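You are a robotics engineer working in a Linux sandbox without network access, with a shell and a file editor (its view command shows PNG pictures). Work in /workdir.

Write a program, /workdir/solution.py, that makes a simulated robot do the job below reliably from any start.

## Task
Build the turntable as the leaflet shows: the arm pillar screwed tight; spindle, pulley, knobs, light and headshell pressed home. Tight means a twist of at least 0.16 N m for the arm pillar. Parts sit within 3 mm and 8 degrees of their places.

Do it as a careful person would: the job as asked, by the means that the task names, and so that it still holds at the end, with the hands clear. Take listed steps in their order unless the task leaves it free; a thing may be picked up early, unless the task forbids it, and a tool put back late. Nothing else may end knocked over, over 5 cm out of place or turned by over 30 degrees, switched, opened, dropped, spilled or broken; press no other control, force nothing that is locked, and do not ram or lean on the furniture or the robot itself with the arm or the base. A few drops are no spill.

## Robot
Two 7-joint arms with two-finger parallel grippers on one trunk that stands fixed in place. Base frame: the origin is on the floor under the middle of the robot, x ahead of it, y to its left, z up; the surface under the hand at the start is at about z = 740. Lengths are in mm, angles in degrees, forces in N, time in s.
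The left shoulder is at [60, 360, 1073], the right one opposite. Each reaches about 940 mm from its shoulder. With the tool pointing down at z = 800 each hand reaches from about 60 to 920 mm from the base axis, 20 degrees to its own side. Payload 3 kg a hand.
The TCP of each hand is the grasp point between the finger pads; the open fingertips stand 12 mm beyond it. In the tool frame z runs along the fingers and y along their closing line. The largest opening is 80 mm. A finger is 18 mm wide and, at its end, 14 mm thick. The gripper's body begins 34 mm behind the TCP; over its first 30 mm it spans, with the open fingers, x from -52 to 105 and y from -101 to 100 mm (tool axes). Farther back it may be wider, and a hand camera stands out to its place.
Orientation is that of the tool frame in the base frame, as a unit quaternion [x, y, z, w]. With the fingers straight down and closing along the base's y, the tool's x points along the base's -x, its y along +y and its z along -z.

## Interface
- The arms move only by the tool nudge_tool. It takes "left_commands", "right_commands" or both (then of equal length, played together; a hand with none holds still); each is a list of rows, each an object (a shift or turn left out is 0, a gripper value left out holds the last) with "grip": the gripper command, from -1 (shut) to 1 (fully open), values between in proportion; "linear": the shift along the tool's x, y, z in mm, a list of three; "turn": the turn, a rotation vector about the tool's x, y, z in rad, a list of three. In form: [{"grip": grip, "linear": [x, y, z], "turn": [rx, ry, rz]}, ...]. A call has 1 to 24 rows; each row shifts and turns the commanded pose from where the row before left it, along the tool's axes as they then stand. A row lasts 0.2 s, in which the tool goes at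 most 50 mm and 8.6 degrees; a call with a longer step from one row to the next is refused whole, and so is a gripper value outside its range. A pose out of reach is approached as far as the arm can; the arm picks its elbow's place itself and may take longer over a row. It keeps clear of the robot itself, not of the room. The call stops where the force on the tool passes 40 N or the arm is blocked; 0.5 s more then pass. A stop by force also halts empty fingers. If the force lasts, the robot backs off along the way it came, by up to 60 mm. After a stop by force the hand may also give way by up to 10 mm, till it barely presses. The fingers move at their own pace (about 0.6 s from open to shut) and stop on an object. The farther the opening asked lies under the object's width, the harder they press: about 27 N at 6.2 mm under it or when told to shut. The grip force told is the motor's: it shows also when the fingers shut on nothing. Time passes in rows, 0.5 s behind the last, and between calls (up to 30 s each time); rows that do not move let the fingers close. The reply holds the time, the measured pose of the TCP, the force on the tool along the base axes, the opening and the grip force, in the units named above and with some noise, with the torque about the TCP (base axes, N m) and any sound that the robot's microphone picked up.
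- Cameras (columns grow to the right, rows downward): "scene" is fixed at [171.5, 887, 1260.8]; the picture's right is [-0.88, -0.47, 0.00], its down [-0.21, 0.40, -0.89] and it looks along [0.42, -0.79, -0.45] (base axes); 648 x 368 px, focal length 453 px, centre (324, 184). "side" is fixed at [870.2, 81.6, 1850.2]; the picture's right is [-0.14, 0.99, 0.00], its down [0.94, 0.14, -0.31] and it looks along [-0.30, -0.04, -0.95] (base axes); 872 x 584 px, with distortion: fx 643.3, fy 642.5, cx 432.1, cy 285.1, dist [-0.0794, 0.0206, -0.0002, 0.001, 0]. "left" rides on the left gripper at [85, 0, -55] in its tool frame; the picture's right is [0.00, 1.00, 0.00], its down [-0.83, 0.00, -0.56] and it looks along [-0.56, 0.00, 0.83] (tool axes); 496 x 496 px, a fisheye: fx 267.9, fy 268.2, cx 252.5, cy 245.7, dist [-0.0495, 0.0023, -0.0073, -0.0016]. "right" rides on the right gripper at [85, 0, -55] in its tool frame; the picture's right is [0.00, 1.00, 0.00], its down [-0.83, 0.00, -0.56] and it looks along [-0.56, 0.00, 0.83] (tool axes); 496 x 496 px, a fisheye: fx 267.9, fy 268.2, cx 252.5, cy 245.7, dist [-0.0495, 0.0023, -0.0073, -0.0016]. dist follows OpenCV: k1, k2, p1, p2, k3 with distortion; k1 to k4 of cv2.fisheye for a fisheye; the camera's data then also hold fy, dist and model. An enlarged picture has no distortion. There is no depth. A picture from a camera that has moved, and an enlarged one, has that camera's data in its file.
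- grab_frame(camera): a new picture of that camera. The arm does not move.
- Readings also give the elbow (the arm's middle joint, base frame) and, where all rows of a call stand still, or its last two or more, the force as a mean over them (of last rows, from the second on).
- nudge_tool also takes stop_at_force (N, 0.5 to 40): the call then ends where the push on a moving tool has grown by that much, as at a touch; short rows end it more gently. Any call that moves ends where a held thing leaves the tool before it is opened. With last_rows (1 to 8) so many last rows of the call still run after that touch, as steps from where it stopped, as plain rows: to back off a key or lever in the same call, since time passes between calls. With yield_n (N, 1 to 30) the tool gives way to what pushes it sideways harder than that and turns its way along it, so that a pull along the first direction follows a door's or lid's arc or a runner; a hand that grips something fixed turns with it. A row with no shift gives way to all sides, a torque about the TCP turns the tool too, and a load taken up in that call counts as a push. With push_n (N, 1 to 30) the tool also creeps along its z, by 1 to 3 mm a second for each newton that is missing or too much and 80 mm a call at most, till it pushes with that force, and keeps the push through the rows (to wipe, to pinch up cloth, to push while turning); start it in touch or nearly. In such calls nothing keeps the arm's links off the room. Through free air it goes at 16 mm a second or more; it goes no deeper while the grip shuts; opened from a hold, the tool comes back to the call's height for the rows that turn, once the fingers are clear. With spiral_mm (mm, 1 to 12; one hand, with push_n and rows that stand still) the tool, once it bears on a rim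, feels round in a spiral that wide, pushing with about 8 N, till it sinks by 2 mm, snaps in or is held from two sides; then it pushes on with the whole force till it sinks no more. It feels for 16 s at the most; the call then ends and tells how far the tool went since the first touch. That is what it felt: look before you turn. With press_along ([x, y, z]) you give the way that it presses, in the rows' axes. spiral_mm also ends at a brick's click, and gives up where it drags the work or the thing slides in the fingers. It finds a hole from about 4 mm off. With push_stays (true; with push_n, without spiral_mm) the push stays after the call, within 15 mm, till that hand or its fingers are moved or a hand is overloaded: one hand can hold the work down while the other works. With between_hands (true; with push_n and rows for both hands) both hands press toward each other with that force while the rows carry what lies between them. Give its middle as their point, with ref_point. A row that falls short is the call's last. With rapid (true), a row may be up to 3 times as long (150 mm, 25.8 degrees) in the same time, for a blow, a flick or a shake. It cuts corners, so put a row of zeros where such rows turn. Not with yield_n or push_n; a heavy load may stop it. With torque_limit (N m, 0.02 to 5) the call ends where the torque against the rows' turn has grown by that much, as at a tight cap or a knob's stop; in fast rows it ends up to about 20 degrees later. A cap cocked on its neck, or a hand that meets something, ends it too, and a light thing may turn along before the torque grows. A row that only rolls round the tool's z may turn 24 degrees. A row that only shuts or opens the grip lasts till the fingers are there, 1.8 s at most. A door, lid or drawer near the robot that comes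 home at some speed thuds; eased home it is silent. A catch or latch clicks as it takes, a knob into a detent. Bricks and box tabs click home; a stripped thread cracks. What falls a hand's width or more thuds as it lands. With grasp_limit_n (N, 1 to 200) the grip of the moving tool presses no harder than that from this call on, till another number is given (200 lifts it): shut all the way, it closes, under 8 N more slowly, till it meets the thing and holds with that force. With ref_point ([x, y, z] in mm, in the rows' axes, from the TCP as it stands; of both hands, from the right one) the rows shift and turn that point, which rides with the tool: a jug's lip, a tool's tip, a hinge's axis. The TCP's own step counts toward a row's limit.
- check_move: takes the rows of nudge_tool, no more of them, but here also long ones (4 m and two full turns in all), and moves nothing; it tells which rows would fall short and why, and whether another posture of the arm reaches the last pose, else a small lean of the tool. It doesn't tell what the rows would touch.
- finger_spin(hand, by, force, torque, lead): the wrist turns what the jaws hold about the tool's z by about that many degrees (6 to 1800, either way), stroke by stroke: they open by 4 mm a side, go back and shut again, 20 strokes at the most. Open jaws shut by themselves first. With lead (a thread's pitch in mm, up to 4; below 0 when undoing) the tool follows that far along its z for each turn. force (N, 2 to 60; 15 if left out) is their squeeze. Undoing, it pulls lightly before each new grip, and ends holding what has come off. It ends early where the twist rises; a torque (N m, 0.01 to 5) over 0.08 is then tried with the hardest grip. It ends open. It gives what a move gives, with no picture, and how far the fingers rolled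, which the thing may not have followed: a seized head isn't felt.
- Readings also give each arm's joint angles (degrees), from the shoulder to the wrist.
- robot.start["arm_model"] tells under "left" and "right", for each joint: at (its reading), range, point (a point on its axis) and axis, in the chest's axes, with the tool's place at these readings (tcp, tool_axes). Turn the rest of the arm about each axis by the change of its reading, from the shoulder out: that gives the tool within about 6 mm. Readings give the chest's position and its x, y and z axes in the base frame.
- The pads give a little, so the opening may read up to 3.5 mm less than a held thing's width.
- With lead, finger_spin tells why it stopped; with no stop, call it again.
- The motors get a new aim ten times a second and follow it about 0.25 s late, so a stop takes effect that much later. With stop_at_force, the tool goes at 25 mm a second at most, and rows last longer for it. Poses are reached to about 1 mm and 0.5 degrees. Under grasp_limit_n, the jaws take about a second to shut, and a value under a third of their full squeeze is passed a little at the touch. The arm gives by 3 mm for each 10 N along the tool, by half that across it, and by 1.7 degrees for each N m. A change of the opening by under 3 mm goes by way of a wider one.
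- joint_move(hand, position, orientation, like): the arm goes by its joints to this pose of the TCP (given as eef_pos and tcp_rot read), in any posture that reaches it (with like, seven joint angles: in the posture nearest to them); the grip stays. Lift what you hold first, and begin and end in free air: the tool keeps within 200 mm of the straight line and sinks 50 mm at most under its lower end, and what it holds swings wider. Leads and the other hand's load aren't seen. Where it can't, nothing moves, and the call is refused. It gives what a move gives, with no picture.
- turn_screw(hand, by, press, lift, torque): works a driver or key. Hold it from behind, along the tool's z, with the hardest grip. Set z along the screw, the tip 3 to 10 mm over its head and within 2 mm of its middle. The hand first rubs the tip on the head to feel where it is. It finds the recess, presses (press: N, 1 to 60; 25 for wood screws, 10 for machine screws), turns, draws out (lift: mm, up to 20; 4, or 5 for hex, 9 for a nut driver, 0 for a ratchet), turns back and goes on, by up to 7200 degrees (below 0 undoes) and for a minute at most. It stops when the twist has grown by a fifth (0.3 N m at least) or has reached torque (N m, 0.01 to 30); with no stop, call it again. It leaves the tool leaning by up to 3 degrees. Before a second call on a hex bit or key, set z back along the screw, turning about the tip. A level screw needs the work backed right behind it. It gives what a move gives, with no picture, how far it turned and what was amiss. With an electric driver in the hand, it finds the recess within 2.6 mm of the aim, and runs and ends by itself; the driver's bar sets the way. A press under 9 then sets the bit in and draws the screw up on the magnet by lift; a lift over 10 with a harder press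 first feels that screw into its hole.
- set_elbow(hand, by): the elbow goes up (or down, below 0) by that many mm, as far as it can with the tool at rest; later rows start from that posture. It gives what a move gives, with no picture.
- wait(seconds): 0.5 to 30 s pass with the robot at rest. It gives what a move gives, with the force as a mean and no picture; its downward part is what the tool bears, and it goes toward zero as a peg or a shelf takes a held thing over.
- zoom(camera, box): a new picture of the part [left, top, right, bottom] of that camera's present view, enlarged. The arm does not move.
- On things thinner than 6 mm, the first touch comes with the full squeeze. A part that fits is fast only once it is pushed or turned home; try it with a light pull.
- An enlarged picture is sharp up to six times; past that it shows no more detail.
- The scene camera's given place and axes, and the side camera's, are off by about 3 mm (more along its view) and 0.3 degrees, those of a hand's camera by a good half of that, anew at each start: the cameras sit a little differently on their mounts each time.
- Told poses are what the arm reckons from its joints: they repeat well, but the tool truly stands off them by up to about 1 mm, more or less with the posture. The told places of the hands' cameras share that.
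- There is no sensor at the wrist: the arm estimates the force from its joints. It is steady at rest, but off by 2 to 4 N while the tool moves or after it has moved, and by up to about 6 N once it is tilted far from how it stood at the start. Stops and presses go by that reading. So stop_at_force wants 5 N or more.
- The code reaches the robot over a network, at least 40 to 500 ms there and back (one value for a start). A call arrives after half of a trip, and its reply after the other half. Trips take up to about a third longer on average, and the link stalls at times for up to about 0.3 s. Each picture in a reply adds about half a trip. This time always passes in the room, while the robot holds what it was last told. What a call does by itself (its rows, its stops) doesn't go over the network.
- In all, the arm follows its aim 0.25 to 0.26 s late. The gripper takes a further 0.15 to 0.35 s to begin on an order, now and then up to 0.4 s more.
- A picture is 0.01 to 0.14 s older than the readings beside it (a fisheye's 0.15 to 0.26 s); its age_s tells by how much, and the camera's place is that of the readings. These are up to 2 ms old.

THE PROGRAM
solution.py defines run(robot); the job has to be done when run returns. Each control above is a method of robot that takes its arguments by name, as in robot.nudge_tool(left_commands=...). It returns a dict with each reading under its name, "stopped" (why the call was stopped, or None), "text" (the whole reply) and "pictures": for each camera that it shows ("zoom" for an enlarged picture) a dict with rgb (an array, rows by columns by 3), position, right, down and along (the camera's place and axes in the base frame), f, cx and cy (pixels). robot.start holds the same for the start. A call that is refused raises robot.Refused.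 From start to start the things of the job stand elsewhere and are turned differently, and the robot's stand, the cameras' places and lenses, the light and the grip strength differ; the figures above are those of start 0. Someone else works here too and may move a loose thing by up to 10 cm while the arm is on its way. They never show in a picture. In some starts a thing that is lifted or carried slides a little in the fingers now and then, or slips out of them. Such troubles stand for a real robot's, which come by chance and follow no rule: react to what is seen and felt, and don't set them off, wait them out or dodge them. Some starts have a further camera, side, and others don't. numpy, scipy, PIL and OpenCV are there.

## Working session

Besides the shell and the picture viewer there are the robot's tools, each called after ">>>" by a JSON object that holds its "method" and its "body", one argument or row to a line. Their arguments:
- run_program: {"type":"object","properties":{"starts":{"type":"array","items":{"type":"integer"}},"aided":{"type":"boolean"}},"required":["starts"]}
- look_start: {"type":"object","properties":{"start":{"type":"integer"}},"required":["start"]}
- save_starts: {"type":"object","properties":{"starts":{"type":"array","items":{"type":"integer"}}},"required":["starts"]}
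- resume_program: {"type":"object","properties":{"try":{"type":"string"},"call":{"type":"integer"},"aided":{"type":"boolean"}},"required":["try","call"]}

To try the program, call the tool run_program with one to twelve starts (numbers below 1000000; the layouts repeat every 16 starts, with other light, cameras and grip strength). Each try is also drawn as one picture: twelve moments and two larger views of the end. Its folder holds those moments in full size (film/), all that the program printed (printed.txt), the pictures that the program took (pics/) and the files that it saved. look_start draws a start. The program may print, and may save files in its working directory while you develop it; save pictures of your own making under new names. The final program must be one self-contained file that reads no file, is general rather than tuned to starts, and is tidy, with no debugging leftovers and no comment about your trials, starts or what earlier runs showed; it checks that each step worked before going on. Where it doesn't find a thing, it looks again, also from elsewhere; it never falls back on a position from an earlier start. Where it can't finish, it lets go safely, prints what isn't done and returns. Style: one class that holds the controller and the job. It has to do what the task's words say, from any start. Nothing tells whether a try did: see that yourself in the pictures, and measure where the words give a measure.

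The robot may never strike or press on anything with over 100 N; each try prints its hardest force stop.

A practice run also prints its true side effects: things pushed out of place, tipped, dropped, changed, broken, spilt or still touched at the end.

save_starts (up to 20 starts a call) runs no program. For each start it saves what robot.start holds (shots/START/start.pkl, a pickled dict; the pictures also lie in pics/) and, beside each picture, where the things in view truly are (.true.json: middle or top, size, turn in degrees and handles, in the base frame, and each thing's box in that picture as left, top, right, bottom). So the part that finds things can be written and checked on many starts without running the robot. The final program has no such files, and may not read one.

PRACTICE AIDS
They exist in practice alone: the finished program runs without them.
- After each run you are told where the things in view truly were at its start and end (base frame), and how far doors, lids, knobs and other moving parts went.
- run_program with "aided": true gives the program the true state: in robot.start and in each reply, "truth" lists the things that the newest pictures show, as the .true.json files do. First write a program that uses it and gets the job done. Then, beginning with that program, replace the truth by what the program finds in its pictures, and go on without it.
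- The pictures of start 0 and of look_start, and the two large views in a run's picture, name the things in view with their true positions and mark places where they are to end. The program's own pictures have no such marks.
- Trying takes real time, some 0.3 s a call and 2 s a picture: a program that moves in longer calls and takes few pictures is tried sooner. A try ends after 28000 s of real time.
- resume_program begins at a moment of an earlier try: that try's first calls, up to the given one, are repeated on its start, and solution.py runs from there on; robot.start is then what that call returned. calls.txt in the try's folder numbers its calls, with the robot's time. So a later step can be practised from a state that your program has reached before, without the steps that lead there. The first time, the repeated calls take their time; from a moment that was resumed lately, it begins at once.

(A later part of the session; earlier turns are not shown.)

>>> {"method": "run_program", "body": {
  "starts": [0,3],
  "aided": true
}}

```text
start 0: the program ran to its end; ended at 2776 s after 1304 calls; force stops 0; side effects: none; picture: runs/018_start0/film.png
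truly, at the start (base frame, mm): turntable plinth middle [535.0, 93.0, 769.0], turned -46.0 degrees; idler wheel middle [664.0, 411.0, 747.0], turned 103.0 degrees; platter middle [484.0, 367.0, 760.0], turned 1.0 degrees; record weight middle [902.0, -217.0, 751.0], turned -22.0 degrees; arm rest middle [636.0, -158.0, 781.0], turned -88.0 degrees; tonearm middle [648.0, -218.0, 773.0], turned -88.0 degrees; counterweight middle [653.0, -279.0, 751.0], turned -81.0 degrees; spindle middle [753.0, 46.0, 776.0], turned -27.0 degrees; motor pulley middle [821.0, 356.0, 748.0], turned 66.0 degrees; arm pillar middle [822.0, -265.0, 766.0], turned -86.0 degrees; headshell middle [468.0, -278.0, 750.0], turned -92.0 degrees; stylus light middle [377.0, -266.0, 765.0], turned 149.0 degrees; volume knob middle [535.0, 486.0, 749.0], turned 21.0 degrees; pitch knob middle [739.0, 141.0, 749.0], turned -165.0 degrees; turntable parts holder middle [638.0, -188.0, 757.0], turned -88.0 degrees
truly, at the end (base frame, mm): turntable plinth middle [535.0, 93.0, 769.0], turned -46.0 degrees; idler wheel middle [529.0, 183.0, 792.0], turned 104.0 degrees; platter middle [513.0, 128.0, 807.0], turned -20.0 degrees; record weight middle [513.0, 127.0, 838.0], turned 27.0 degrees; arm rest middle [592.0, 9.0, 805.0], turned -47.0 degrees; tonearm middle [624.0, 40.0, 831.0], turned -46.0 degrees; counterweight middle [665.0, 79.0, 832.0], turned -46.0 degrees; spindle middle [513.0, 127.0, 804.0], turned -24.0 degrees; motor pulley middle [501.0, 176.0, 792.0], turned 82.0 degrees; arm pillar middle [646.0, 61.0, 810.0], turned -60.0 degrees; headshell middle [560.0, -22.0, 827.0], turned -47.0 degrees; stylus light middle [485.0, 17.0, 799.0], turned 176.0 degrees; volume knob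 middle [395.0, 124.0, 793.0], turned 64.0 degrees; pitch knob middle [520.0, -8.0, 793.0], turned 141.0 degrees; yellow filter middle [535.0, 555.0, 748.0], turned -90.0 degrees; red filter middle [565.0, 620.0, 748.0], turned -90.0 degrees
Setback: the motor pulley has slipped from the left hand.
Setback: the spindle has slipped from the left hand.
Setback: the stylus light has slipped from the left hand.
Setback: the pitch knob has slipped from the left hand.
Setback: the volume knob has slipped from the left hand.
Setback: the arm pillar has slipped from the right hand.
Setback: the arm rest has slipped from the right hand.
Setback: the record weight has slipped from the right hand.
Setback: the headshell has slipped from the right hand.
Setback: the counterweight has slipped from the right hand.
The turntable is built.

start 3: the program ran to its end; ended at 3468 s after 1635 calls; force stops 0; side effects: none; picture: runs/018_start3/film.png
truly, at the start (base frame, mm): turntable plinth middle [595.0, 68.0, 769.0], turned -92.0 degrees; idler wheel middle [734.0, 431.0, 747.0], turned 2.0 degrees; platter middle [587.0, 341.0, 760.0], turned -85.0 degrees; record weight middle [411.0, -289.0, 751.0], turned -94.0 degrees; arm rest middle [565.0, -132.0, 781.0], turned -85.0 degrees; tonearm middle [579.0, -191.0, 773.0], turned -85.0 degrees; counterweight middle [617.0, -289.0, 751.0], turned -84.0 degrees; spindle middle [842.0, -365.0, 776.0], turned 132.0 degrees; motor pulley middle [765.0, 38.0, 748.0], turned 16.0 degrees; arm pillar middle [644.0, -383.0, 766.0], turned -12.0 degrees; headshell middle [556.0, -290.0, 750.0], turned -70.0 degrees; stylus light middle [508.0, -247.0, 765.0], turned 0.0 degrees; volume knob middle [785.0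, 423.0, 749.0], turned 45.0 degrees; pitch knob middle [793.0, 302.0, 749.0], turned 26.0 degrees; turntable parts holder middle [567.0, -162.0, 757.0], turned -85.0 degrees; leaflet middle [909.0, 48.0, 873.0], turned -92.0 degrees
truly, at the end (base frame, mm): turntable plinth middle [595.0, 68.0, 769.0], turned -92.0 degrees; idler wheel middle [655.0, 135.0, 792.0], turned -26.0 degrees; platter middle [604.0, 108.0, 807.0], turned -104.0 degrees; record weight middle [604.0, 109.0, 838.0], turned -60.0 degrees; arm rest middle [561.0, -101.0, 761.0], turned -85.0 degrees; tonearm middle [619.0, -32.0, 830.0], turned -92.0 degrees; counterweight middle [680.0, -108.0, 751.0], turned -90.0 degrees; spindle middle [604.0, 108.0, 804.0], turned -176.0 degrees; motor pulley middle [631.0, 150.0, 792.0], turned -19.0 degrees; arm pillar middle [649.0, -34.0, 810.0], turned -75.0 degrees; headshell middle [527.0, -92.0, 750.0], turned 93.0 degrees; stylus light middle [505.0, 52.0, 799.0], turned 21.0 degrees; volume knob middle [520.0, 191.0, 793.0], turned 14.0 degrees; pitch knob middle [512.0, 9.0, 793.0], turned 45.0 degrees; yellow filter middle [535.0, 555.0, 748.0], turned -90.0 degrees; red filter middle [565.0, 620.0, 748.0], turned -90.0 degrees
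Setback: the motor pulley has slipped from the left hand.
Setback: the spindle has slipped from the right hand.
Setback: the stylus light has slipped from the right hand.
Setback: the pitch knob has slipped from the left hand.
Setback: the volume knob has slipped from the left hand.
Setback: the arm pillar has slipped from the right hand.
Setback: the arm pillar is not to be seen.
Setback: the arm pillar is not to be seen.
Setback: the arm rest is not to be seen.
Setback: the arm rest has slipped from the right hand.
Setback: the arm rest is not to be seen.
Setback: the arm rest is not to be seen.
Setback: the arm rest is not to be seen.
Setback: the record weight has slipped from the right hand.
Setback: the headshell has slipped from the right hand.
Setback: the headshell is not to be seen.
Setback: the plinth is not to be seen.
Setback: the plinth is not to be seen.
Setback: the headshell is not to be seen.
Setback: the counterweight has slipped from the right hand.
Setback: there is no way to take the counterweight to its seat.
Setback: there is no way to take the counterweight to its seat.
Setback: there is no way to take the counterweight to its seat.
Setback: there is no way to take the counterweight to its seat.
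Not fitted: arm rest, headshell, counterweight.
```

```bash
cd /workdir; grep -E "DROP|SEEK|INSPECT|SETBACK|plan |lean |GIVE|SURVEY" runs/018_start0/log.txt | sed 's/np.float64//g' | cut -c1-250
```

```text
#49 SURVEY 66s [[811.0, 54.0], [813.0, 822.0]] doubtful ['arm rest', 'stylus light'] missing [] off []
#49   0s lean 0 -> 0 width 16 open 40
#49   plan left cost 1.3 final True [-38.0, 0.0, 0.0] [-20.0, 0.0, 0.0] [0.0, 0.0, 13.5] [822.0, 357.0, 740.0] [502.0, 175.0, 784.0]
#66 DROP motor pulley [704.0, 289.0, 837.0]
#68 SETBACK the motor pulley has slipped from the left hand
#80   SEEK motor pulley 21s [((0.79), [702.0, 290.0, 748.0], 0), ((0.68), [702.0, 290.0, 747.0], 180), ((0.41), [702.0, 289.0, 748.0], 90), ((0.16), [531.0, 558.0, 747.0], 180)] {'centre': [702.0, 290.0, 748.0], 'tilt': 0}
#85   SEEK motor pulley 1s [((0.8), [703.0, 289.0, 748.0], 0), ((0.53), [703.0, 289.0, 747.0], 180), ((0.27), [702.0, 289.0, 748.0], 90), ((0.03), [707.0, 301.0, 748.0], 90)] {'centre': [702.0, 290.0, 748.0], 'tilt': 0}
#85   INSPECT motor pulley [702.0, 290.0, 748.0] -> 0.80 ([702.6, 289.3, 748.3], 0) {'centre': [702.0, 290.0, 748.0], 'tilt': 0, 'yaw': 72.0}
#85   0s lean 0 -> 0 width 16 open 40
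#85   plan left cost 0.9 final True [-30.0, 0.0, -0.0] [-20.0, 0.0, 0.0] [0.0, 0.0, 13.5] [703.0, 289.0, 741.0] [502.0, 175.0, 784.0]
#122   0s lean 0 -> 0 width 39 open 63
#122   plan left cost 0.9 final True [-14.0, 0.0, 0.0] [-12.0, 0.0, -0.0] [0.0, 0.0, 13.5] [664.0, 411.0, 741.0] [530.0, 182.0, 784.0]
#162   0s lean 0 -> 0 width 8 open 32
#162   plan left cost 1.1 final True [-22.0, -0.0, -0.0] [-44.0, 0.0, -0.0] [0.0, 0.0, 43.0] [754.0, 45.0, 739.0] [514.0, 127.0, 768.0]
#178 DROP spindle [681.0, 71.0, 824.0]
#180 SETBACK the spindle has slipped from the left hand
#190   SEEK spindle 34s [((0.54), [680.0, 71.0, 819.0], 0), ((0.25), [542.0, 408.0, 775.0], 90), ((0.23), [449.0, 421.0, 775.0], 90), ((0.23), [476.0, 285.0, 775.0], 90)] {'centre': [679.0, 72.0, 820.0], 'tilt': 0}
#195   SEEK spindle 1s [((0.63), [680.0, 71.0, 819.0], 0), ((0.09), [666.0, 99.0, 795.0], 90), ((0.05), [674.0, 91.0, 820.0], 0), ((0.03), [677.0, 82.0, 795.0], 90)] {'centre': [679.0, 72.0, 820.0], 'tilt': 0}
#195   INSPECT spindle [680.0, 71.0, 819.0] -> 0.63 ([679.9, 70.9, 819.5], 0) {'centre': [679.0, 72.0, 820.0], 'tilt': 0, 'yaw': -34.0}
#195   0s lean 0 -> 0 width 8 open 32
#195   plan right cost 0.8 final True [58.0, -0.0, 0.0] [68.0, -0.0, -0.0] [0.0, 0.0, 43.0] [680.0, 71.0, 783.0] [514.0, 127.0, 768.0]
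#252   SEEK stylus light 1s [((0.68), [378.0, -267.0, 767.0], 0), ((0.13), [391.0, -264.0, 765.0], 0), ((0.09), [388.0, -250.0, 765.0], 0), ((0.05), [380.0, -284.0, 747.0], 90)] {'centre': [377.0, -266.0, 765.0], 'tilt': 0}
#252   INSPECT stylus light [378.0, -267.0, 765.0] -> 0.68 ([377.6, -267.4, 766.7], 0) {'centre': [377.0, -266.0, 765.0], 'tilt': 0, 'yaw': 149.0}
#252   0s lean 0 -> 0 width 14 open 38
#252   plan left cost 0.8 final True [-86.0, 0.0, 0.0] [-60.0, 0.0, -0.0] [0.0, 0.0, 34.0] [378.0, -267.0, 741.0] [486.0, 16.0, 773.0]
#268 DROP stylus light [378.0, -267.0, 791.0]
#270 SETBACK the stylus light has slipped from the left hand
#281   SEEK stylus light 18s [((0.49), [378.0, -267.0, 765.0], 0), ((0.36), [580.0, -235.0, 785.0], 0), ((0.35), [606.0, -242.0, 785.0], 0), ((0.26), [630.0, -184.0, 785.0], 0)] {'centre': [378.0, -266.0, 765.0], 'tilt': 0}
#288   SEEK stylus light 1s [((0.69), [377.0, -267.0, 766.0], 0), ((0.14), [374.0, -254.0, 765.0], 0), ((0.09), [388.0, -250.0, 765.0], 0), ((0.08), [360.0, -273.0, 747.0], 90)] {'centre': [378.0, -266.0, 765.0], 'tilt': 0}
#288   INSPECT stylus light [378.0, -267.0, 765.0] -> 0.69 ([377.5, -267.5, 766.5], 0) {'centre': [378.0, -266.0, 765.0], 'tilt': 0, 'yaw': 149.0}
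#288   0s lean 0 -> 0 width 14 open 38
#288   plan left cost 0.8 final True [-86.0, 0.0, 0.0] [-60.0, 0.0, -0.0] [0.0, 0.0, 34.0] [377.0, -267.0, 741.0] [486.0, 16.0, 773.0]
#329   1s lean 0 -> 0 width 19 open 43
#329   plan left cost 3.1 final True [18.0, -5.0, -0.0] [-36.0, -5.0, -0.0] [0.0, 0.0, 15.2] [741.0, 141.0, 740.0] [521.0, -9.0, 784.0]
#345 DROP pitch knob [741.0, 141.0, 826.0]
#347 SETBACK the pitch knob has slipped from the left hand
#353   SEEK pitch knob 19s [((0.68), [740.0, 140.0, 749.0], 0), ((0.67), [740.0, 140.0, 748.0], 180), ((0.4), [741.0, 141.0, 749.0], 90), ((0.0), [688.0, -198.0, 769.0], 180)] {'centre': [739.0, 141.0, 749.0], 'tilt': 0}
#358   SEEK pitch knob 1s [((0.57), [740.0, 140.0, 750.0], 0), ((0.44), [740.0, 140.0, 749.0], 180), ((0.13), [738.0, 140.0, 750.0], 90), ((0.0), [726.0, 128.0, 749.0], 90)] {'centre': [739.0, 141.0, 749.0], 'tilt': 0}
#358   INSPECT pitch knob [740.0, 140.0, 749.0] -> 0.57 ([739.6, 140.0, 749.9], 0) {'centre': [739.0, 141.0, 749.0], 'tilt': 0, 'yaw': -165.0}
#358   1s lean 0 -> 0 width 19 open 43
#358   plan left cost 3.1 final True [18.0, -5.0, -0.0] [-36.0, -5.0, -0.0] [0.0, 0.0, 15.2] [740.0, 140.0, 741.0] [521.0, -9.0, 784.0]
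#400   0s lean 0 -> 0 width 19 open 43
#400   plan left cost 0.9 final True [18.0, -0.0, 0.0] [-60.0, 0.0, 0.0] [0.0, 0.0, 14.5] [536.0, 486.0, 740.0] [395.0, 123.0, 784.0]
#416 DROP volume knob [536.0, 486.0, 817.0]
#418 SETBACK the volume knob has slipped from the left hand
#424   SEEK volume knob 17s [((0.62), [535.0, 487.0, 749.0], 0), ((0.43), [535.0, 485.0, 748.0], 180), ((0.35), [695.0, 633.0, 749.0], 0), ((0.31), [694.0, 632.0, 749.0], 180)] {'centre': [535.0, 486.0, 749.0], 'tilt': 0}
#429   SEEK volume knob 1s [((0.45), [535.0, 486.0, 749.0], 180), ((0.43), [536.0, 485.0, 749.0], 0), ((0.2), [535.0, 485.0, 750.0], 90), ((0.03), [525.0, 472.0, 749.0], 90)] {'centre': [535.0, 486.0, 749.0], 'tilt': 0}
#429   INSPECT volume knob [535.0, 487.0, 749.0] -> 0.45 ([535.2, 485.9, 748.9], 180) {'centre': [535.0, 486.0, 749.0], 'tilt': 0, 'yaw': 21.0}
#434   SEEK volume knob 1s [((0.11), [698.0, 627.0, 749.0], 0), ((0.08), [695.0, 597.0, 749.0], 0), ((0.06), [700.0, 644.0, 749.0], 90), ((0.05), [695.0, 629.0, 749.0], 180)] {'centre': [535.0, 486.0, 749.0], 'tilt': 0}
#434   INSPECT volume knob [695.0, 633.0, 749.0] -> 0.11 ([697.6, 626.6, 748.9], 0) {'centre': [535.0, 486.0, 749.0], 'tilt': 0, 'yaw': 21.0}
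#439   SEEK volume knob 1s [((0.08), [609.0, 644.0, 749.0], 90), ((0.07), [643.0, 633.0, 749.0], 180), ((0.06), [640.0, 608.0, 749.0], 0), ((0.06), [640.0, 633.0, 749.0], 0)] {'centre': [535.0, 486.0, 749.0], 'tilt': 0}
#439   INSPECT volume knob [646.0, 627.0, 749.0] -> 0.08 ([609.1, 644.2, 749.4], 90) {'centre': [535.0, 486.0, 749.0], 'tilt': 0, 'yaw': 21.0}
#444   SEEK volume knob 1s [((0.05), [659.0, 557.0, 749.0], 180), ((0.05), [672.0, 579.0, 749.0], 90), ((0.05), [694.0, 583.0, 749.0], 180), ((0.05), [717.0, 576.0, 749.0], 90)] {'centre': [535.0, 486.0, 749.0], 'tilt': 0}
#444   INSPECT volume knob [694.0, 579.0, 749.0] -> 0.05 ([658.7, 557.4, 749.0], 180) {'centre': [535.0, 486.0, 749.0], 'tilt': 0, 'yaw': 21.0}
#449   SEEK volume knob 1s [((0.06), [744.0, 633.0, 749.0], 180), ((0.05), [722.0, 638.0, 749.0], 90), ((0.05), [746.0, 606.0, 750.0], 90), ((0.04), [740.0, 634.0, 749.0], 0)] {'centre': [535.0, 486.0, 749.0], 'tilt': 0}
#449   INSPECT volume knob [741.0, 628.0, 750.0] -> 0.06 ([744.5, 633.3, 748.9], 180) {'centre': [535.0, 486.0, 749.0], 'tilt': 0, 'yaw': 21.0}
#449   31s lean 180 -> 100 width 19 open 33
#449   plan left cost 9.3 final False [-54.0, 30.0, -0.0] [-90.0, -50.0, 0.0] [0.0, -6.4, 1.6] [535.0, 486.0, 758.0] [400.0, -109.0, 752.0]
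#491   SEEK volume knob 0s [((0.31), [399.0, -101.0, 749.0], 90), ((0.17), [399.0, -101.0, 749.0], 0), ((0.13), [401.0, -103.0, 749.0], 180), ((0.04), [397.0, -120.0, 749.0], 90)] {'centre': [398.0, -102.0, 749.0], 'tilt': 87}
#491   INSPECT volume knob [400.0, -100.0, 750.0] -> 0.31 ([398.5, -101.2, 749.4], 90) {'centre': [398.0, -102.0, 749.0], 'tilt': 87, 'yaw': 0.0}
#491   SEEK volume knob 11s [((0.62), [535.0, 487.0, 749.0], 0), ((0.43), [535.0, 485.0, 748.0], 180), ((0.35), [695.0, 633.0, 749.0], 0), ((0.31), [694.0, 632.0, 749.0], 180)] {'centre': [398.0, -102.0, 749.0], 'tilt': 87}
#499   SEEK volume knob 0s [((0.02), [502.0, 460.0, 749.0], 90), ((0.02), [505.0, 478.0, 749.0], 180), ((0.02), [509.0, 477.0, 749.0], 90), ((0.01), [500.0, 462.0, 749.0], 0)] {'centre': [398.0, -102.0, 749.0], 'tilt': 87}
#499   INSPECT volume knob [535.0, 487.0, 749.0] -> 0.02 ([502.0, 459.5, 749.4], 90) {'centre': [398.0, -102.0, 749.0], 'tilt': 87, 'yaw': 0.0}
#504   SEEK volume knob 0s [((0.1), [698.0, 627.0, 749.0], 0), ((0.1), [696.0, 596.0, 749.0], 180), ((0.09), [695.0, 597.0, 749.0], 0), ((0.06), [696.0, 629.0, 749.0], 180)] {'centre': [398.0, -102.0, 749.0], 'tilt': 87}
#504   INSPECT volume knob [695.0, 633.0, 749.0] -> 0.10 ([697.6, 626.8, 748.9], 0) {'centre': [398.0, -102.0, 749.0], 'tilt': 87, 'yaw': 0.0}
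#509   SEEK volume knob 0s [((0.07), [658.0, 558.0, 749.0], 180), ((0.06), [667.0, 574.0, 749.0], 0), ((0.05), [672.0, 579.0, 749.0], 90), ((0.05), [717.0, 576.0, 749.0], 90)] {'centre': [398.0, -102.0, 749.0], 'tilt': 87}
#509   INSPECT volume knob [694.0, 579.0, 749.0] -> 0.07 ([658.3, 557.6, 749.0], 180) {'centre': [398.0, -102.0, 749.0], 'tilt': 87, 'yaw': 0.0}
#514   SEEK volume knob 0s [((0.06), [643.0, 633.0, 749.0], 180), ((0.05), [640.0, 608.0, 749.0], 0), ((0.05), [664.0, 646.0, 749.0], 180), ((0.04), [640.0, 634.0, 749.0], 0)] {'centre': [398.0, -102.0, 749.0], 'tilt': 87}
#514   INSPECT volume knob [646.0, 627.0, 749.0] -> 0.06 ([643.1, 633.3, 749.0], 180) {'centre': [398.0, -102.0, 749.0], 'tilt': 87, 'yaw': 0.0}
#514   1s lean 90 -> 10 width 19 open 33
#514   plan left cost 9.9 final False [-91.0, 30.0, 0.0] [-91.0, -50.0, 0.0] [-7.0, -0.0, 15.0] [398.0, -110.0, 749.0] [400.0, -102.0, 742.0]
#556   SEEK volume knob 0s [((0.56), [400.0, -103.0, 749.0], 180), ((0.51), [400.0, -103.0, 749.0], 0), ((0.27), [400.0, -103.0, 750.0], 90), ((0.08), [393.0, -120.0, 749.0], 90)] {'centre': [400.0, -102.0, 749.0], 'tilt': 180}
#556   INSPECT volume knob [400.0, -100.0, 750.0] -> 0.56 ([400.2, -103.2, 748.7], 180) {'centre': [400.0, -102.0, 749.0], 'tilt': 180, 'yaw': 3.0}
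#556   27s lean 180 -> 100 width 19 open 33
#556   plan left cost 9.1 final False [-46.0, 30.0, 0.0] [-90.0, -50.0, -0.0] [-0.0, -6.4, 1.6] [400.0, -103.0, 758.0] [400.0, -109.0, 752.0]
#600   SEEK volume knob 1s [((0.42), [401.0, -106.0, 749.0], 90), ((0.21), [401.0, -106.0, 749.0], 0), ((0.13), [403.0, -108.0, 749.0], 180), ((0.06), [400.0, -124.0, 749.0], 90)] {'centre': [400.0, -106.0, 749.0], 'tilt': 87}
#600   INSPECT volume knob [400.0, -100.0, 750.0] -> 0.42 ([400.6, -106.2, 749.4], 90) {'centre': [400.0, -106.0, 749.0], 'tilt': 87, 'yaw': 3.0}
#600   SEEK volume knob 16s [((0.62), [535.0, 487.0, 749.0], 0), ((0.43), [535.0, 485.0, 748.0], 180), ((0.35), [695.0, 633.0, 749.0], 0), ((0.31), [694.0, 632.0, 749.0], 180)] {'centre': [400.0, -106.0, 749.0], 'tilt': 87}
#608   SEEK volume knob 1s [((0.02), [509.0, 477.0, 750.0], 90), ((0.02), [500.0, 460.0, 749.0], 90), ((0.01), [505.0, 478.0, 749.0], 180), ((0.01), [549.0, 508.0, 749.0], 0)] {'centre': [400.0, -106.0, 749.0], 'tilt': 87}
#608   INSPECT volume knob [535.0, 487.0, 749.0] -> 0.02 ([509.2, 476.6, 749.5], 90) {'centre': [400.0, -106.0, 749.0], 'tilt': 87, 'yaw': 3.0}
#613   SEEK volume knob 1s [((0.12), [698.0, 627.0, 749.0], 0), ((0.1), [696.0, 597.0, 749.0], 180), ((0.09), [695.0, 597.0, 749.0], 0), ((0.07), [696.0, 629.0, 749.0], 180)] {'centre': [400.0, -106.0, 749.0], 'tilt': 87}
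#613   INSPECT volume knob [695.0, 633.0, 749.0] -> 0.12 ([697.5, 626.7, 748.8], 0) {'centre': [400.0, -106.0, 749.0], 'tilt': 87, 'yaw': 3.0}
#618   SEEK volume knob 1s [((0.08), [659.0, 557.0, 749.0], 180), ((0.07), [660.0, 557.0, 749.0], 0), ((0.05), [694.0, 583.0, 749.0], 180), ((0.05), [689.0, 584.0, 749.0], 0)] {'centre': [400.0, -106.0, 749.0], 'tilt': 87}
#618   INSPECT volume knob [694.0, 579.0, 749.0] -> 0.08 ([658.7, 557.2, 749.0], 180) {'centre': [400.0, -106.0, 749.0], 'tilt': 87, 'yaw': 3.0}
#623   SEEK volume knob 0s [((0.06), [643.0, 633.0, 749.0], 180), ((0.05), [640.0, 608.0, 749.0], 0), ((0.05), [640.0, 634.0, 749.0], 0), ((0.04), [664.0, 644.0, 749.0], 180)] {'centre': [400.0, -106.0, 749.0], 'tilt': 87}
#623   INSPECT volume knob [646.0, 627.0, 749.0] -> 0.06 ([643.2, 633.3, 749.0], 180) {'centre': [400.0, -106.0, 749.0], 'tilt': 87, 'yaw': 3.0}
#623   1s lean 90 -> 10 width 19 open 33
#623   plan left cost 9.8 final False [-91.0, 30.0, 0.0] [-91.0, -50.0, -0.0] [-7.0, 0.0, 15.0] [400.0, -115.0, 749.0] [400.0, -102.0, 742.0]
#667   SEEK volume knob 1s [((0.73), [401.0, -100.0, 749.0], 0), ((0.58), [401.0, -101.0, 748.0], 180), ((0.26), [401.0, -100.0, 749.0], 90), ((0.08), [393.0, -117.0, 749.0], 90)] {'centre': [400.0, -100.0, 749.0], 'tilt': 0}
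#667   INSPECT volume knob [400.0, -100.0, 750.0] -> 0.73 ([401.0, -100.2, 749.2], 0) {'centre': [400.0, -100.0, 749.0], 'tilt': 0, 'yaw': 38.0}
#667   0s lean 0 -> 0 width 19 open 43
#667   plan left cost 0.8 final True [-86.0, 0.0, 0.0] [-60.0, 0.0, 0.0] [0.0, 0.0, 14.5] [401.0, -100.0, 740.0] [395.0, 123.0, 784.0]
#711   0s lean 0 -> 0 width 30 open 54
#711   plan right cost 1.6 final True [26.0, 0.0, -0.0] [52.0, 0.0, -0.0] [0.0, 0.0, 20.0] [823.0, -266.0, 739.0] [647.0, 61.0, 785.0]
#727 DROP arm pillar [685.0, -7.0, 836.0]
#729 SETBACK the arm pillar has slipped from the right hand
#746   SEEK arm pillar 32s [((0.66), [680.0, -10.0, 766.0], 0), ((0.16), [462.0, 301.0, 790.0], 0), ((0.15), [540.0, 378.0, 775.0], 107), ((0.15), [519.0, 360.0, 790.0], 0)] {'centre': [679.0, -9.0, 766.0], 'tilt': 0}
#753   SEEK arm pillar 1s [((0.69), [679.0, -10.0, 767.0], 0), ((0.14), [669.0, -18.0, 751.0], 107), ((0.13), [686.0, -22.0, 751.0], 107), ((0.01), [651.0, -11.0, 766.0], 0)] {'centre': [679.0, -9.0, 766.0], 'tilt': 0}
#753   INSPECT arm pillar [680.0, -10.0, 766.0] -> 0.69 ([679.2, -10.0, 767.0], 0) {'centre': [679.0, -9.0, 766.0], 'tilt': 0, 'yaw': -65.0}
#753   0s lean 0 -> 0 width 30 open 54
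#753   plan left cost 2.3 final True [-46.0, 0.0, -0.0] [-44.0, 0.0, 0.0] [0.0, 0.0, 20.0] [679.0, -10.0, 741.0] [647.0, 61.0, 785.0]
#800   SEEK arm rest 3s [((0.34), [638.0, -159.0, 780.0], 0), ((0.07), [630.0, -164.0, 792.0], 0), ((0.03), [638.0, -190.0, 766.0], 93), ((0.02), [636.0, -191.0, 766.0], 93)] {'centre': [636.0, -158.0, 781.0], 'tilt': 0}
#800   INSPECT arm rest [638.0, -160.0, 781.0] -> 0.34 ([637.6, -159.1, 780.5], 0) {'centre': [636.0, -158.0, 781.0], 'tilt': 0, 'yaw': -88.0}
#800   SEEK arm rest 121s [((0.46), [638.0, -159.0, 780.0], 0), ((0.37), [637.0, -158.0, 792.0], 0), ((0.26), [559.0, 347.0, 773.0], 90), ((0.25), [560.0, 349.0, 773.0], 90)] {'centre': [636.0, -158.0, 781.0], 'tilt': 0}
#807   SEEK arm rest 6s [((0.16), [635.0, -160.0, 792.0], 0), ((0.01), [654.0, -134.0, 766.0], 93), ((0.01), [639.0, -124.0, 747.0], 93), ((0.01), [673.0, -124.0, 749.0], 90)] {'centre': [636.0, -158.0, 781.0], 'tilt': 0}
#807   INSPECT arm rest [677.0, -126.0, 749.0] -> 0.16 ([634.9, -160.2, 792.3], 0) {'centre': [636.0, -158.0, 781.0], 'tilt': 0, 'yaw': -88.0}
#815   SEEK arm rest 6s [((0.07), [540.0, 316.0, 771.0], 93), ((0.07), [541.0, 317.0, 771.0], 93), ((0.06), [553.0, 340.0, 773.0], 90), ((0.06), [509.0, 299.0, 773.0], 90)] {'centre': [636.0, -158.0, 781.0], 'tilt': 0}
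#815   INSPECT arm rest [559.0, 347.0, 773.0] -> 0.07 ([539.8, 316.3, 770.8], 93) {'centre': [636.0, -158.0, 781.0], 'tilt': 0, 'yaw': -88.0}
#823   SEEK arm rest 6s [((0.13), [475.0, 289.0, 773.0], 90), ((0.1), [486.0, 287.0, 773.0], 90), ((0.09), [488.0, 287.0, 773.0], 90), ((0.09), [455.0, 297.0, 771.0], 93)] {'centre': [636.0, -158.0, 781.0], 'tilt': 0}
#823   INSPECT arm rest [471.0, 289.0, 773.0] -> 0.13 ([474.9, 288.7, 772.9], 90) {'centre': [636.0, -158.0, 781.0], 'tilt': 0, 'yaw': -88.0}
#830   SEEK arm rest 6s [((0.08), [551.0, 336.0, 773.0], 90), ((0.08), [550.0, 329.0, 773.0], 90), ((0.06), [540.0, 317.0, 771.0], 93), ((0.04), [560.0, 360.0, 770.0], 93)] {'centre': [636.0, -158.0, 781.0], 'tilt': 0}
#830   INSPECT arm rest [555.0, 331.0, 773.0] -> 0.08 ([551.0, 336.2, 773.0], 90) {'centre': [636.0, -158.0, 781.0], 'tilt': 0, 'yaw': -88.0}
#830   0s lean 0 -> 0 width 8 open 41
#830   plan right cost 0.9 final True [4.0, 0.0, -0.0] [44.0, -0.0, -0.0] [0.0, 0.0, 41.0] [638.0, -159.0, 748.0] [593.0, 8.0, 772.0]
#846 DROP arm rest [602.0, -29.0, 854.0]
#848 SETBACK the arm rest has slipped from the right hand
#859   SEEK arm rest 112s [((0.38), [602.0, -31.0, 816.0], 0), ((0.24), [456.0, 294.0, 773.0], 90), ((0.24), [477.0, 288.0, 773.0], 90), ((0.22), [560.0, 350.0, 773.0], 90)] {'centre': [602.0, -30.0, 817.0], 'tilt': 0}
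#865   SEEK arm rest 6s [((0.37), [602.0, -31.0, 817.0], 0), ((0.14), [592.0, -40.0, 791.0], 93), ((0.1), [591.0, -39.0, 791.0], 93), ((0.1), [594.0, -44.0, 793.0], 90)] {'centre': [602.0, -30.0, 817.0], 'tilt': 0}
#865   INSPECT arm rest [602.0, -31.0, 816.0] -> 0.37 ([601.6, -31.1, 816.9], 0) {'centre': [602.0, -30.0, 817.0], 'tilt': 0, 'yaw': -54.0}
#874   SEEK arm rest 6s [((0.12), [454.0, 294.0, 773.0], 90), ((0.11), [439.0, 300.0, 773.0], 90), ((0.11), [451.0, 295.0, 773.0], 90), ((0.09), [438.0, 301.0, 771.0], 93)] {'centre': [602.0, -30.0, 817.0], 'tilt': 0}
#874   INSPECT arm rest [477.0, 288.0, 773.0] -> 0.12 ([453.8, 294.5, 773.1], 90) {'centre': [602.0, -30.0, 817.0], 'tilt': 0, 'yaw': -54.0}
#879   SEEK arm rest 6s [((0.13), [484.0, 287.0, 773.0], 90), ((0.13), [473.0, 289.0, 773.0], 90), ((0.12), [498.0, 288.0, 773.0], 90), ((0.12), [484.0, 288.0, 773.0], 90)] {'centre': [602.0, -30.0, 817.0], 'tilt': 0}
#879   INSPECT arm rest [456.0, 294.0, 773.0] -> 0.13 ([484.0, 287.1, 773.0], 90) {'centre': [602.0, -30.0, 817.0], 'tilt': 0, 'yaw': -54.0}
#886   SEEK arm rest 6s [((0.06), [540.0, 316.0, 771.0], 93), ((0.04), [550.0, 329.0, 771.0], 93), ((0.04), [558.0, 363.0, 771.0], 93), ((0.03), [559.0, 354.0, 773.0], 90)] {'centre': [602.0, -30.0, 817.0], 'tilt': 0}
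#886   INSPECT arm rest [560.0, 350.0, 773.0] -> 0.06 ([540.0, 316.4, 770.8], 93) {'centre': [602.0, -30.0, 817.0], 'tilt': 0, 'yaw': -54.0}
#891   SEEK arm rest 6s [((0.09), [529.0, 309.0, 773.0], 90), ((0.07), [530.0, 308.0, 773.0], 90), ((0.07), [540.0, 317.0, 771.0], 93), ((0.06), [534.0, 369.0, 797.0], 0)] {'centre': [602.0, -30.0, 817.0], 'tilt': 0}
#891   INSPECT arm rest [555.0, 332.0, 773.0] -> 0.09 ([528.9, 308.9, 773.1], 90) {'centre': [602.0, -30.0, 817.0], 'tilt': 0, 'yaw': -54.0}
#891   0s lean 0 -> 0 width 8 open 41
#891   plan right cost 0.8 final True [37.0, 0.0, -0.0] [44.0, -0.0, -0.0] [0.0, 0.0, 41.0] [602.0, -31.0, 784.0] [593.0, 8.0, 772.0]
#933   0s lean 0 -> 0 width 37 open 61
#933   plan left cost 1.0 final True [-22.0, 0.0, 0.0] [-44.0, 0.0, -0.0] [0.0, 0.0, 37.5] [484.0, 367.0, 740.0] [514.0, 127.0, 787.0]
#1015   8s lean 0 -> 0 width 31 open 55
#1015   plan right cost 22.8 final True [50.0, 30.0, 0.0] [52.0, 30.0, -0.0] [0.0, 0.0, 22.4] [903.0, -219.0, 739.0] [513.0, 127.0, 827.0]
#1033 DROP record weight [774.0, -103.0, 881.0]
#1035 SETBACK the record weight has slipped from the right hand
#1046   SEEK record weight 38s [((0.64), [773.0, -104.0, 750.0], 0), ((0.36), [764.0, -105.0, 750.0], 180), ((0.34), [770.0, -104.0, 757.0], 117), ((0.04), [800.0, -106.0, 758.0], 117)] {'centre': [772.0, -103.0, 751.0], 'tilt': 0}
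#1053   SEEK record weight 1s [((0.63), [773.0, -104.0, 751.0], 0), ((0.13), [769.0, -106.0, 758.0], 117), ((0.11), [764.0, -111.0, 751.0], 180), ((0.1), [764.0, -98.0, 751.0], 180)] {'centre': [772.0, -103.0, 751.0], 'tilt': 0}
#1053   INSPECT record weight [773.0, -104.0, 750.0] -> 0.63 ([772.8, -104.2, 750.5], 0) {'centre': [772.0, -103.0, 751.0], 'tilt': 0, 'yaw': -23.0}
#1053   0s lean 0 -> 0 width 31 open 55
#1053   plan right cost 1.1 final True [18.0, -0.0, 0.0] [68.0, 0.0, -0.0] [0.0, 0.0, 19.5] [773.0, -104.0, 740.0] [513.0, 127.0, 827.0]
#1099   0s lean 0 -> 0 width 24 open 48
#1099   plan right cost 0.9 final True [2.0, -0.0, -0.0] [44.0, -0.0, -0.0] [0.0, 0.0, 15.0] [679.0, -218.0, 760.0] [646.0, 60.0, 818.0]
#1146   0s lean 0 -> 0 width 18 open 42
#1146   plan right cost 0.9 final True [-2.0, 0.0, 0.0] [44.0, -0.0, 0.0] [0.0, -5.0, 15.5] [468.0, -279.0, 740.0] [561.0, -23.0, 817.0]
#1164 DROP headshell [501.0, -183.0, 855.0]
#1166 SETBACK the headshell has slipped from the right hand
#1180   SEEK headshell 140s [((0.46), [499.0, -186.0, 751.0], 0), ((0.36), [487.0, -189.0, 750.0], 0), ((0.29), [499.0, -186.0, 750.0], 176), ((0.28), [499.0, -187.0, 750.0], 166)] {'centre': [500.0, -184.0, 750.0], 'tilt': 90}
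#1185   SEEK headshell 4s [((0.33), [500.0, -185.0, 750.0], 0), ((0.25), [487.0, -189.0, 750.0], 0), ((0.21), [487.0, -188.0, 750.0], 176), ((0.21), [500.0, -183.0, 750.0], 176)] {'centre': [500.0, -184.0, 750.0], 'tilt': 90}
#1185   INSPECT headshell [499.0, -186.0, 751.0] -> 0.33 ([499.8, -185.2, 750.4], 0) {'centre': [500.0, -184.0, 750.0], 'tilt': 90, 'yaw': -74.0}
#1185   0s lean 0 -> 0 width 18 open 42
#1185   plan right cost 0.9 final True [16.0, 0.0, -0.0] [44.0, -0.0, 0.0] [0.0, -5.0, 15.5] [500.0, -185.0, 740.0] [561.0, -23.0, 817.0]
#1225   0s lean 0 -> 0 width 22 open 32
#1225   plan right cost 6.7 final True [9.0, 0.0, -0.0] [44.0, -0.0, 0.0] [0.0, 0.0, 17.0] [653.0, -280.0, 739.0] [668.0, 79.0, 821.0]
#1241 DROP counterweight [660.0, -223.0, 862.0]
#1243 SETBACK the counterweight has slipped from the right hand
#1255   SEEK counterweight 41s [((0.48), [659.0, -224.0, 770.0], 0), ((0.46), [659.0, -224.0, 770.0], 180), ((0.46), [659.0, -224.0, 770.0], 90), ((0.42), [571.0, 104.0, 822.0], 0)] {'centre': [658.0, -222.0, 771.0], 'tilt': 90}
#1260   SEEK counterweight 1s [((0.67), [659.0, -223.0, 770.0], 0), ((0.61), [659.0, -223.0, 770.0], 180), ((0.58), [659.0, -223.0, 770.0], 90), ((0.54), [659.0, -223.0, 770.0], 90)] {'centre': [658.0, -222.0, 771.0], 'tilt': 90}
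#1260   INSPECT counterweight [659.0, -224.0, 770.0] -> 0.67 ([659.2, -222.9, 770.4], 0) {'centre': [658.0, -222.0, 771.0], 'tilt': 90, 'yaw': -75.0}
#1260   0s lean 0 -> 0 width 22 open 46
#1260   plan right cost 0.9 final True [15.0, -0.0, 0.0] [44.0, -0.0, 0.0] [0.0, 0.0, 14.0] [659.0, -223.0, 759.0] [668.0, 79.0, 821.0]
```

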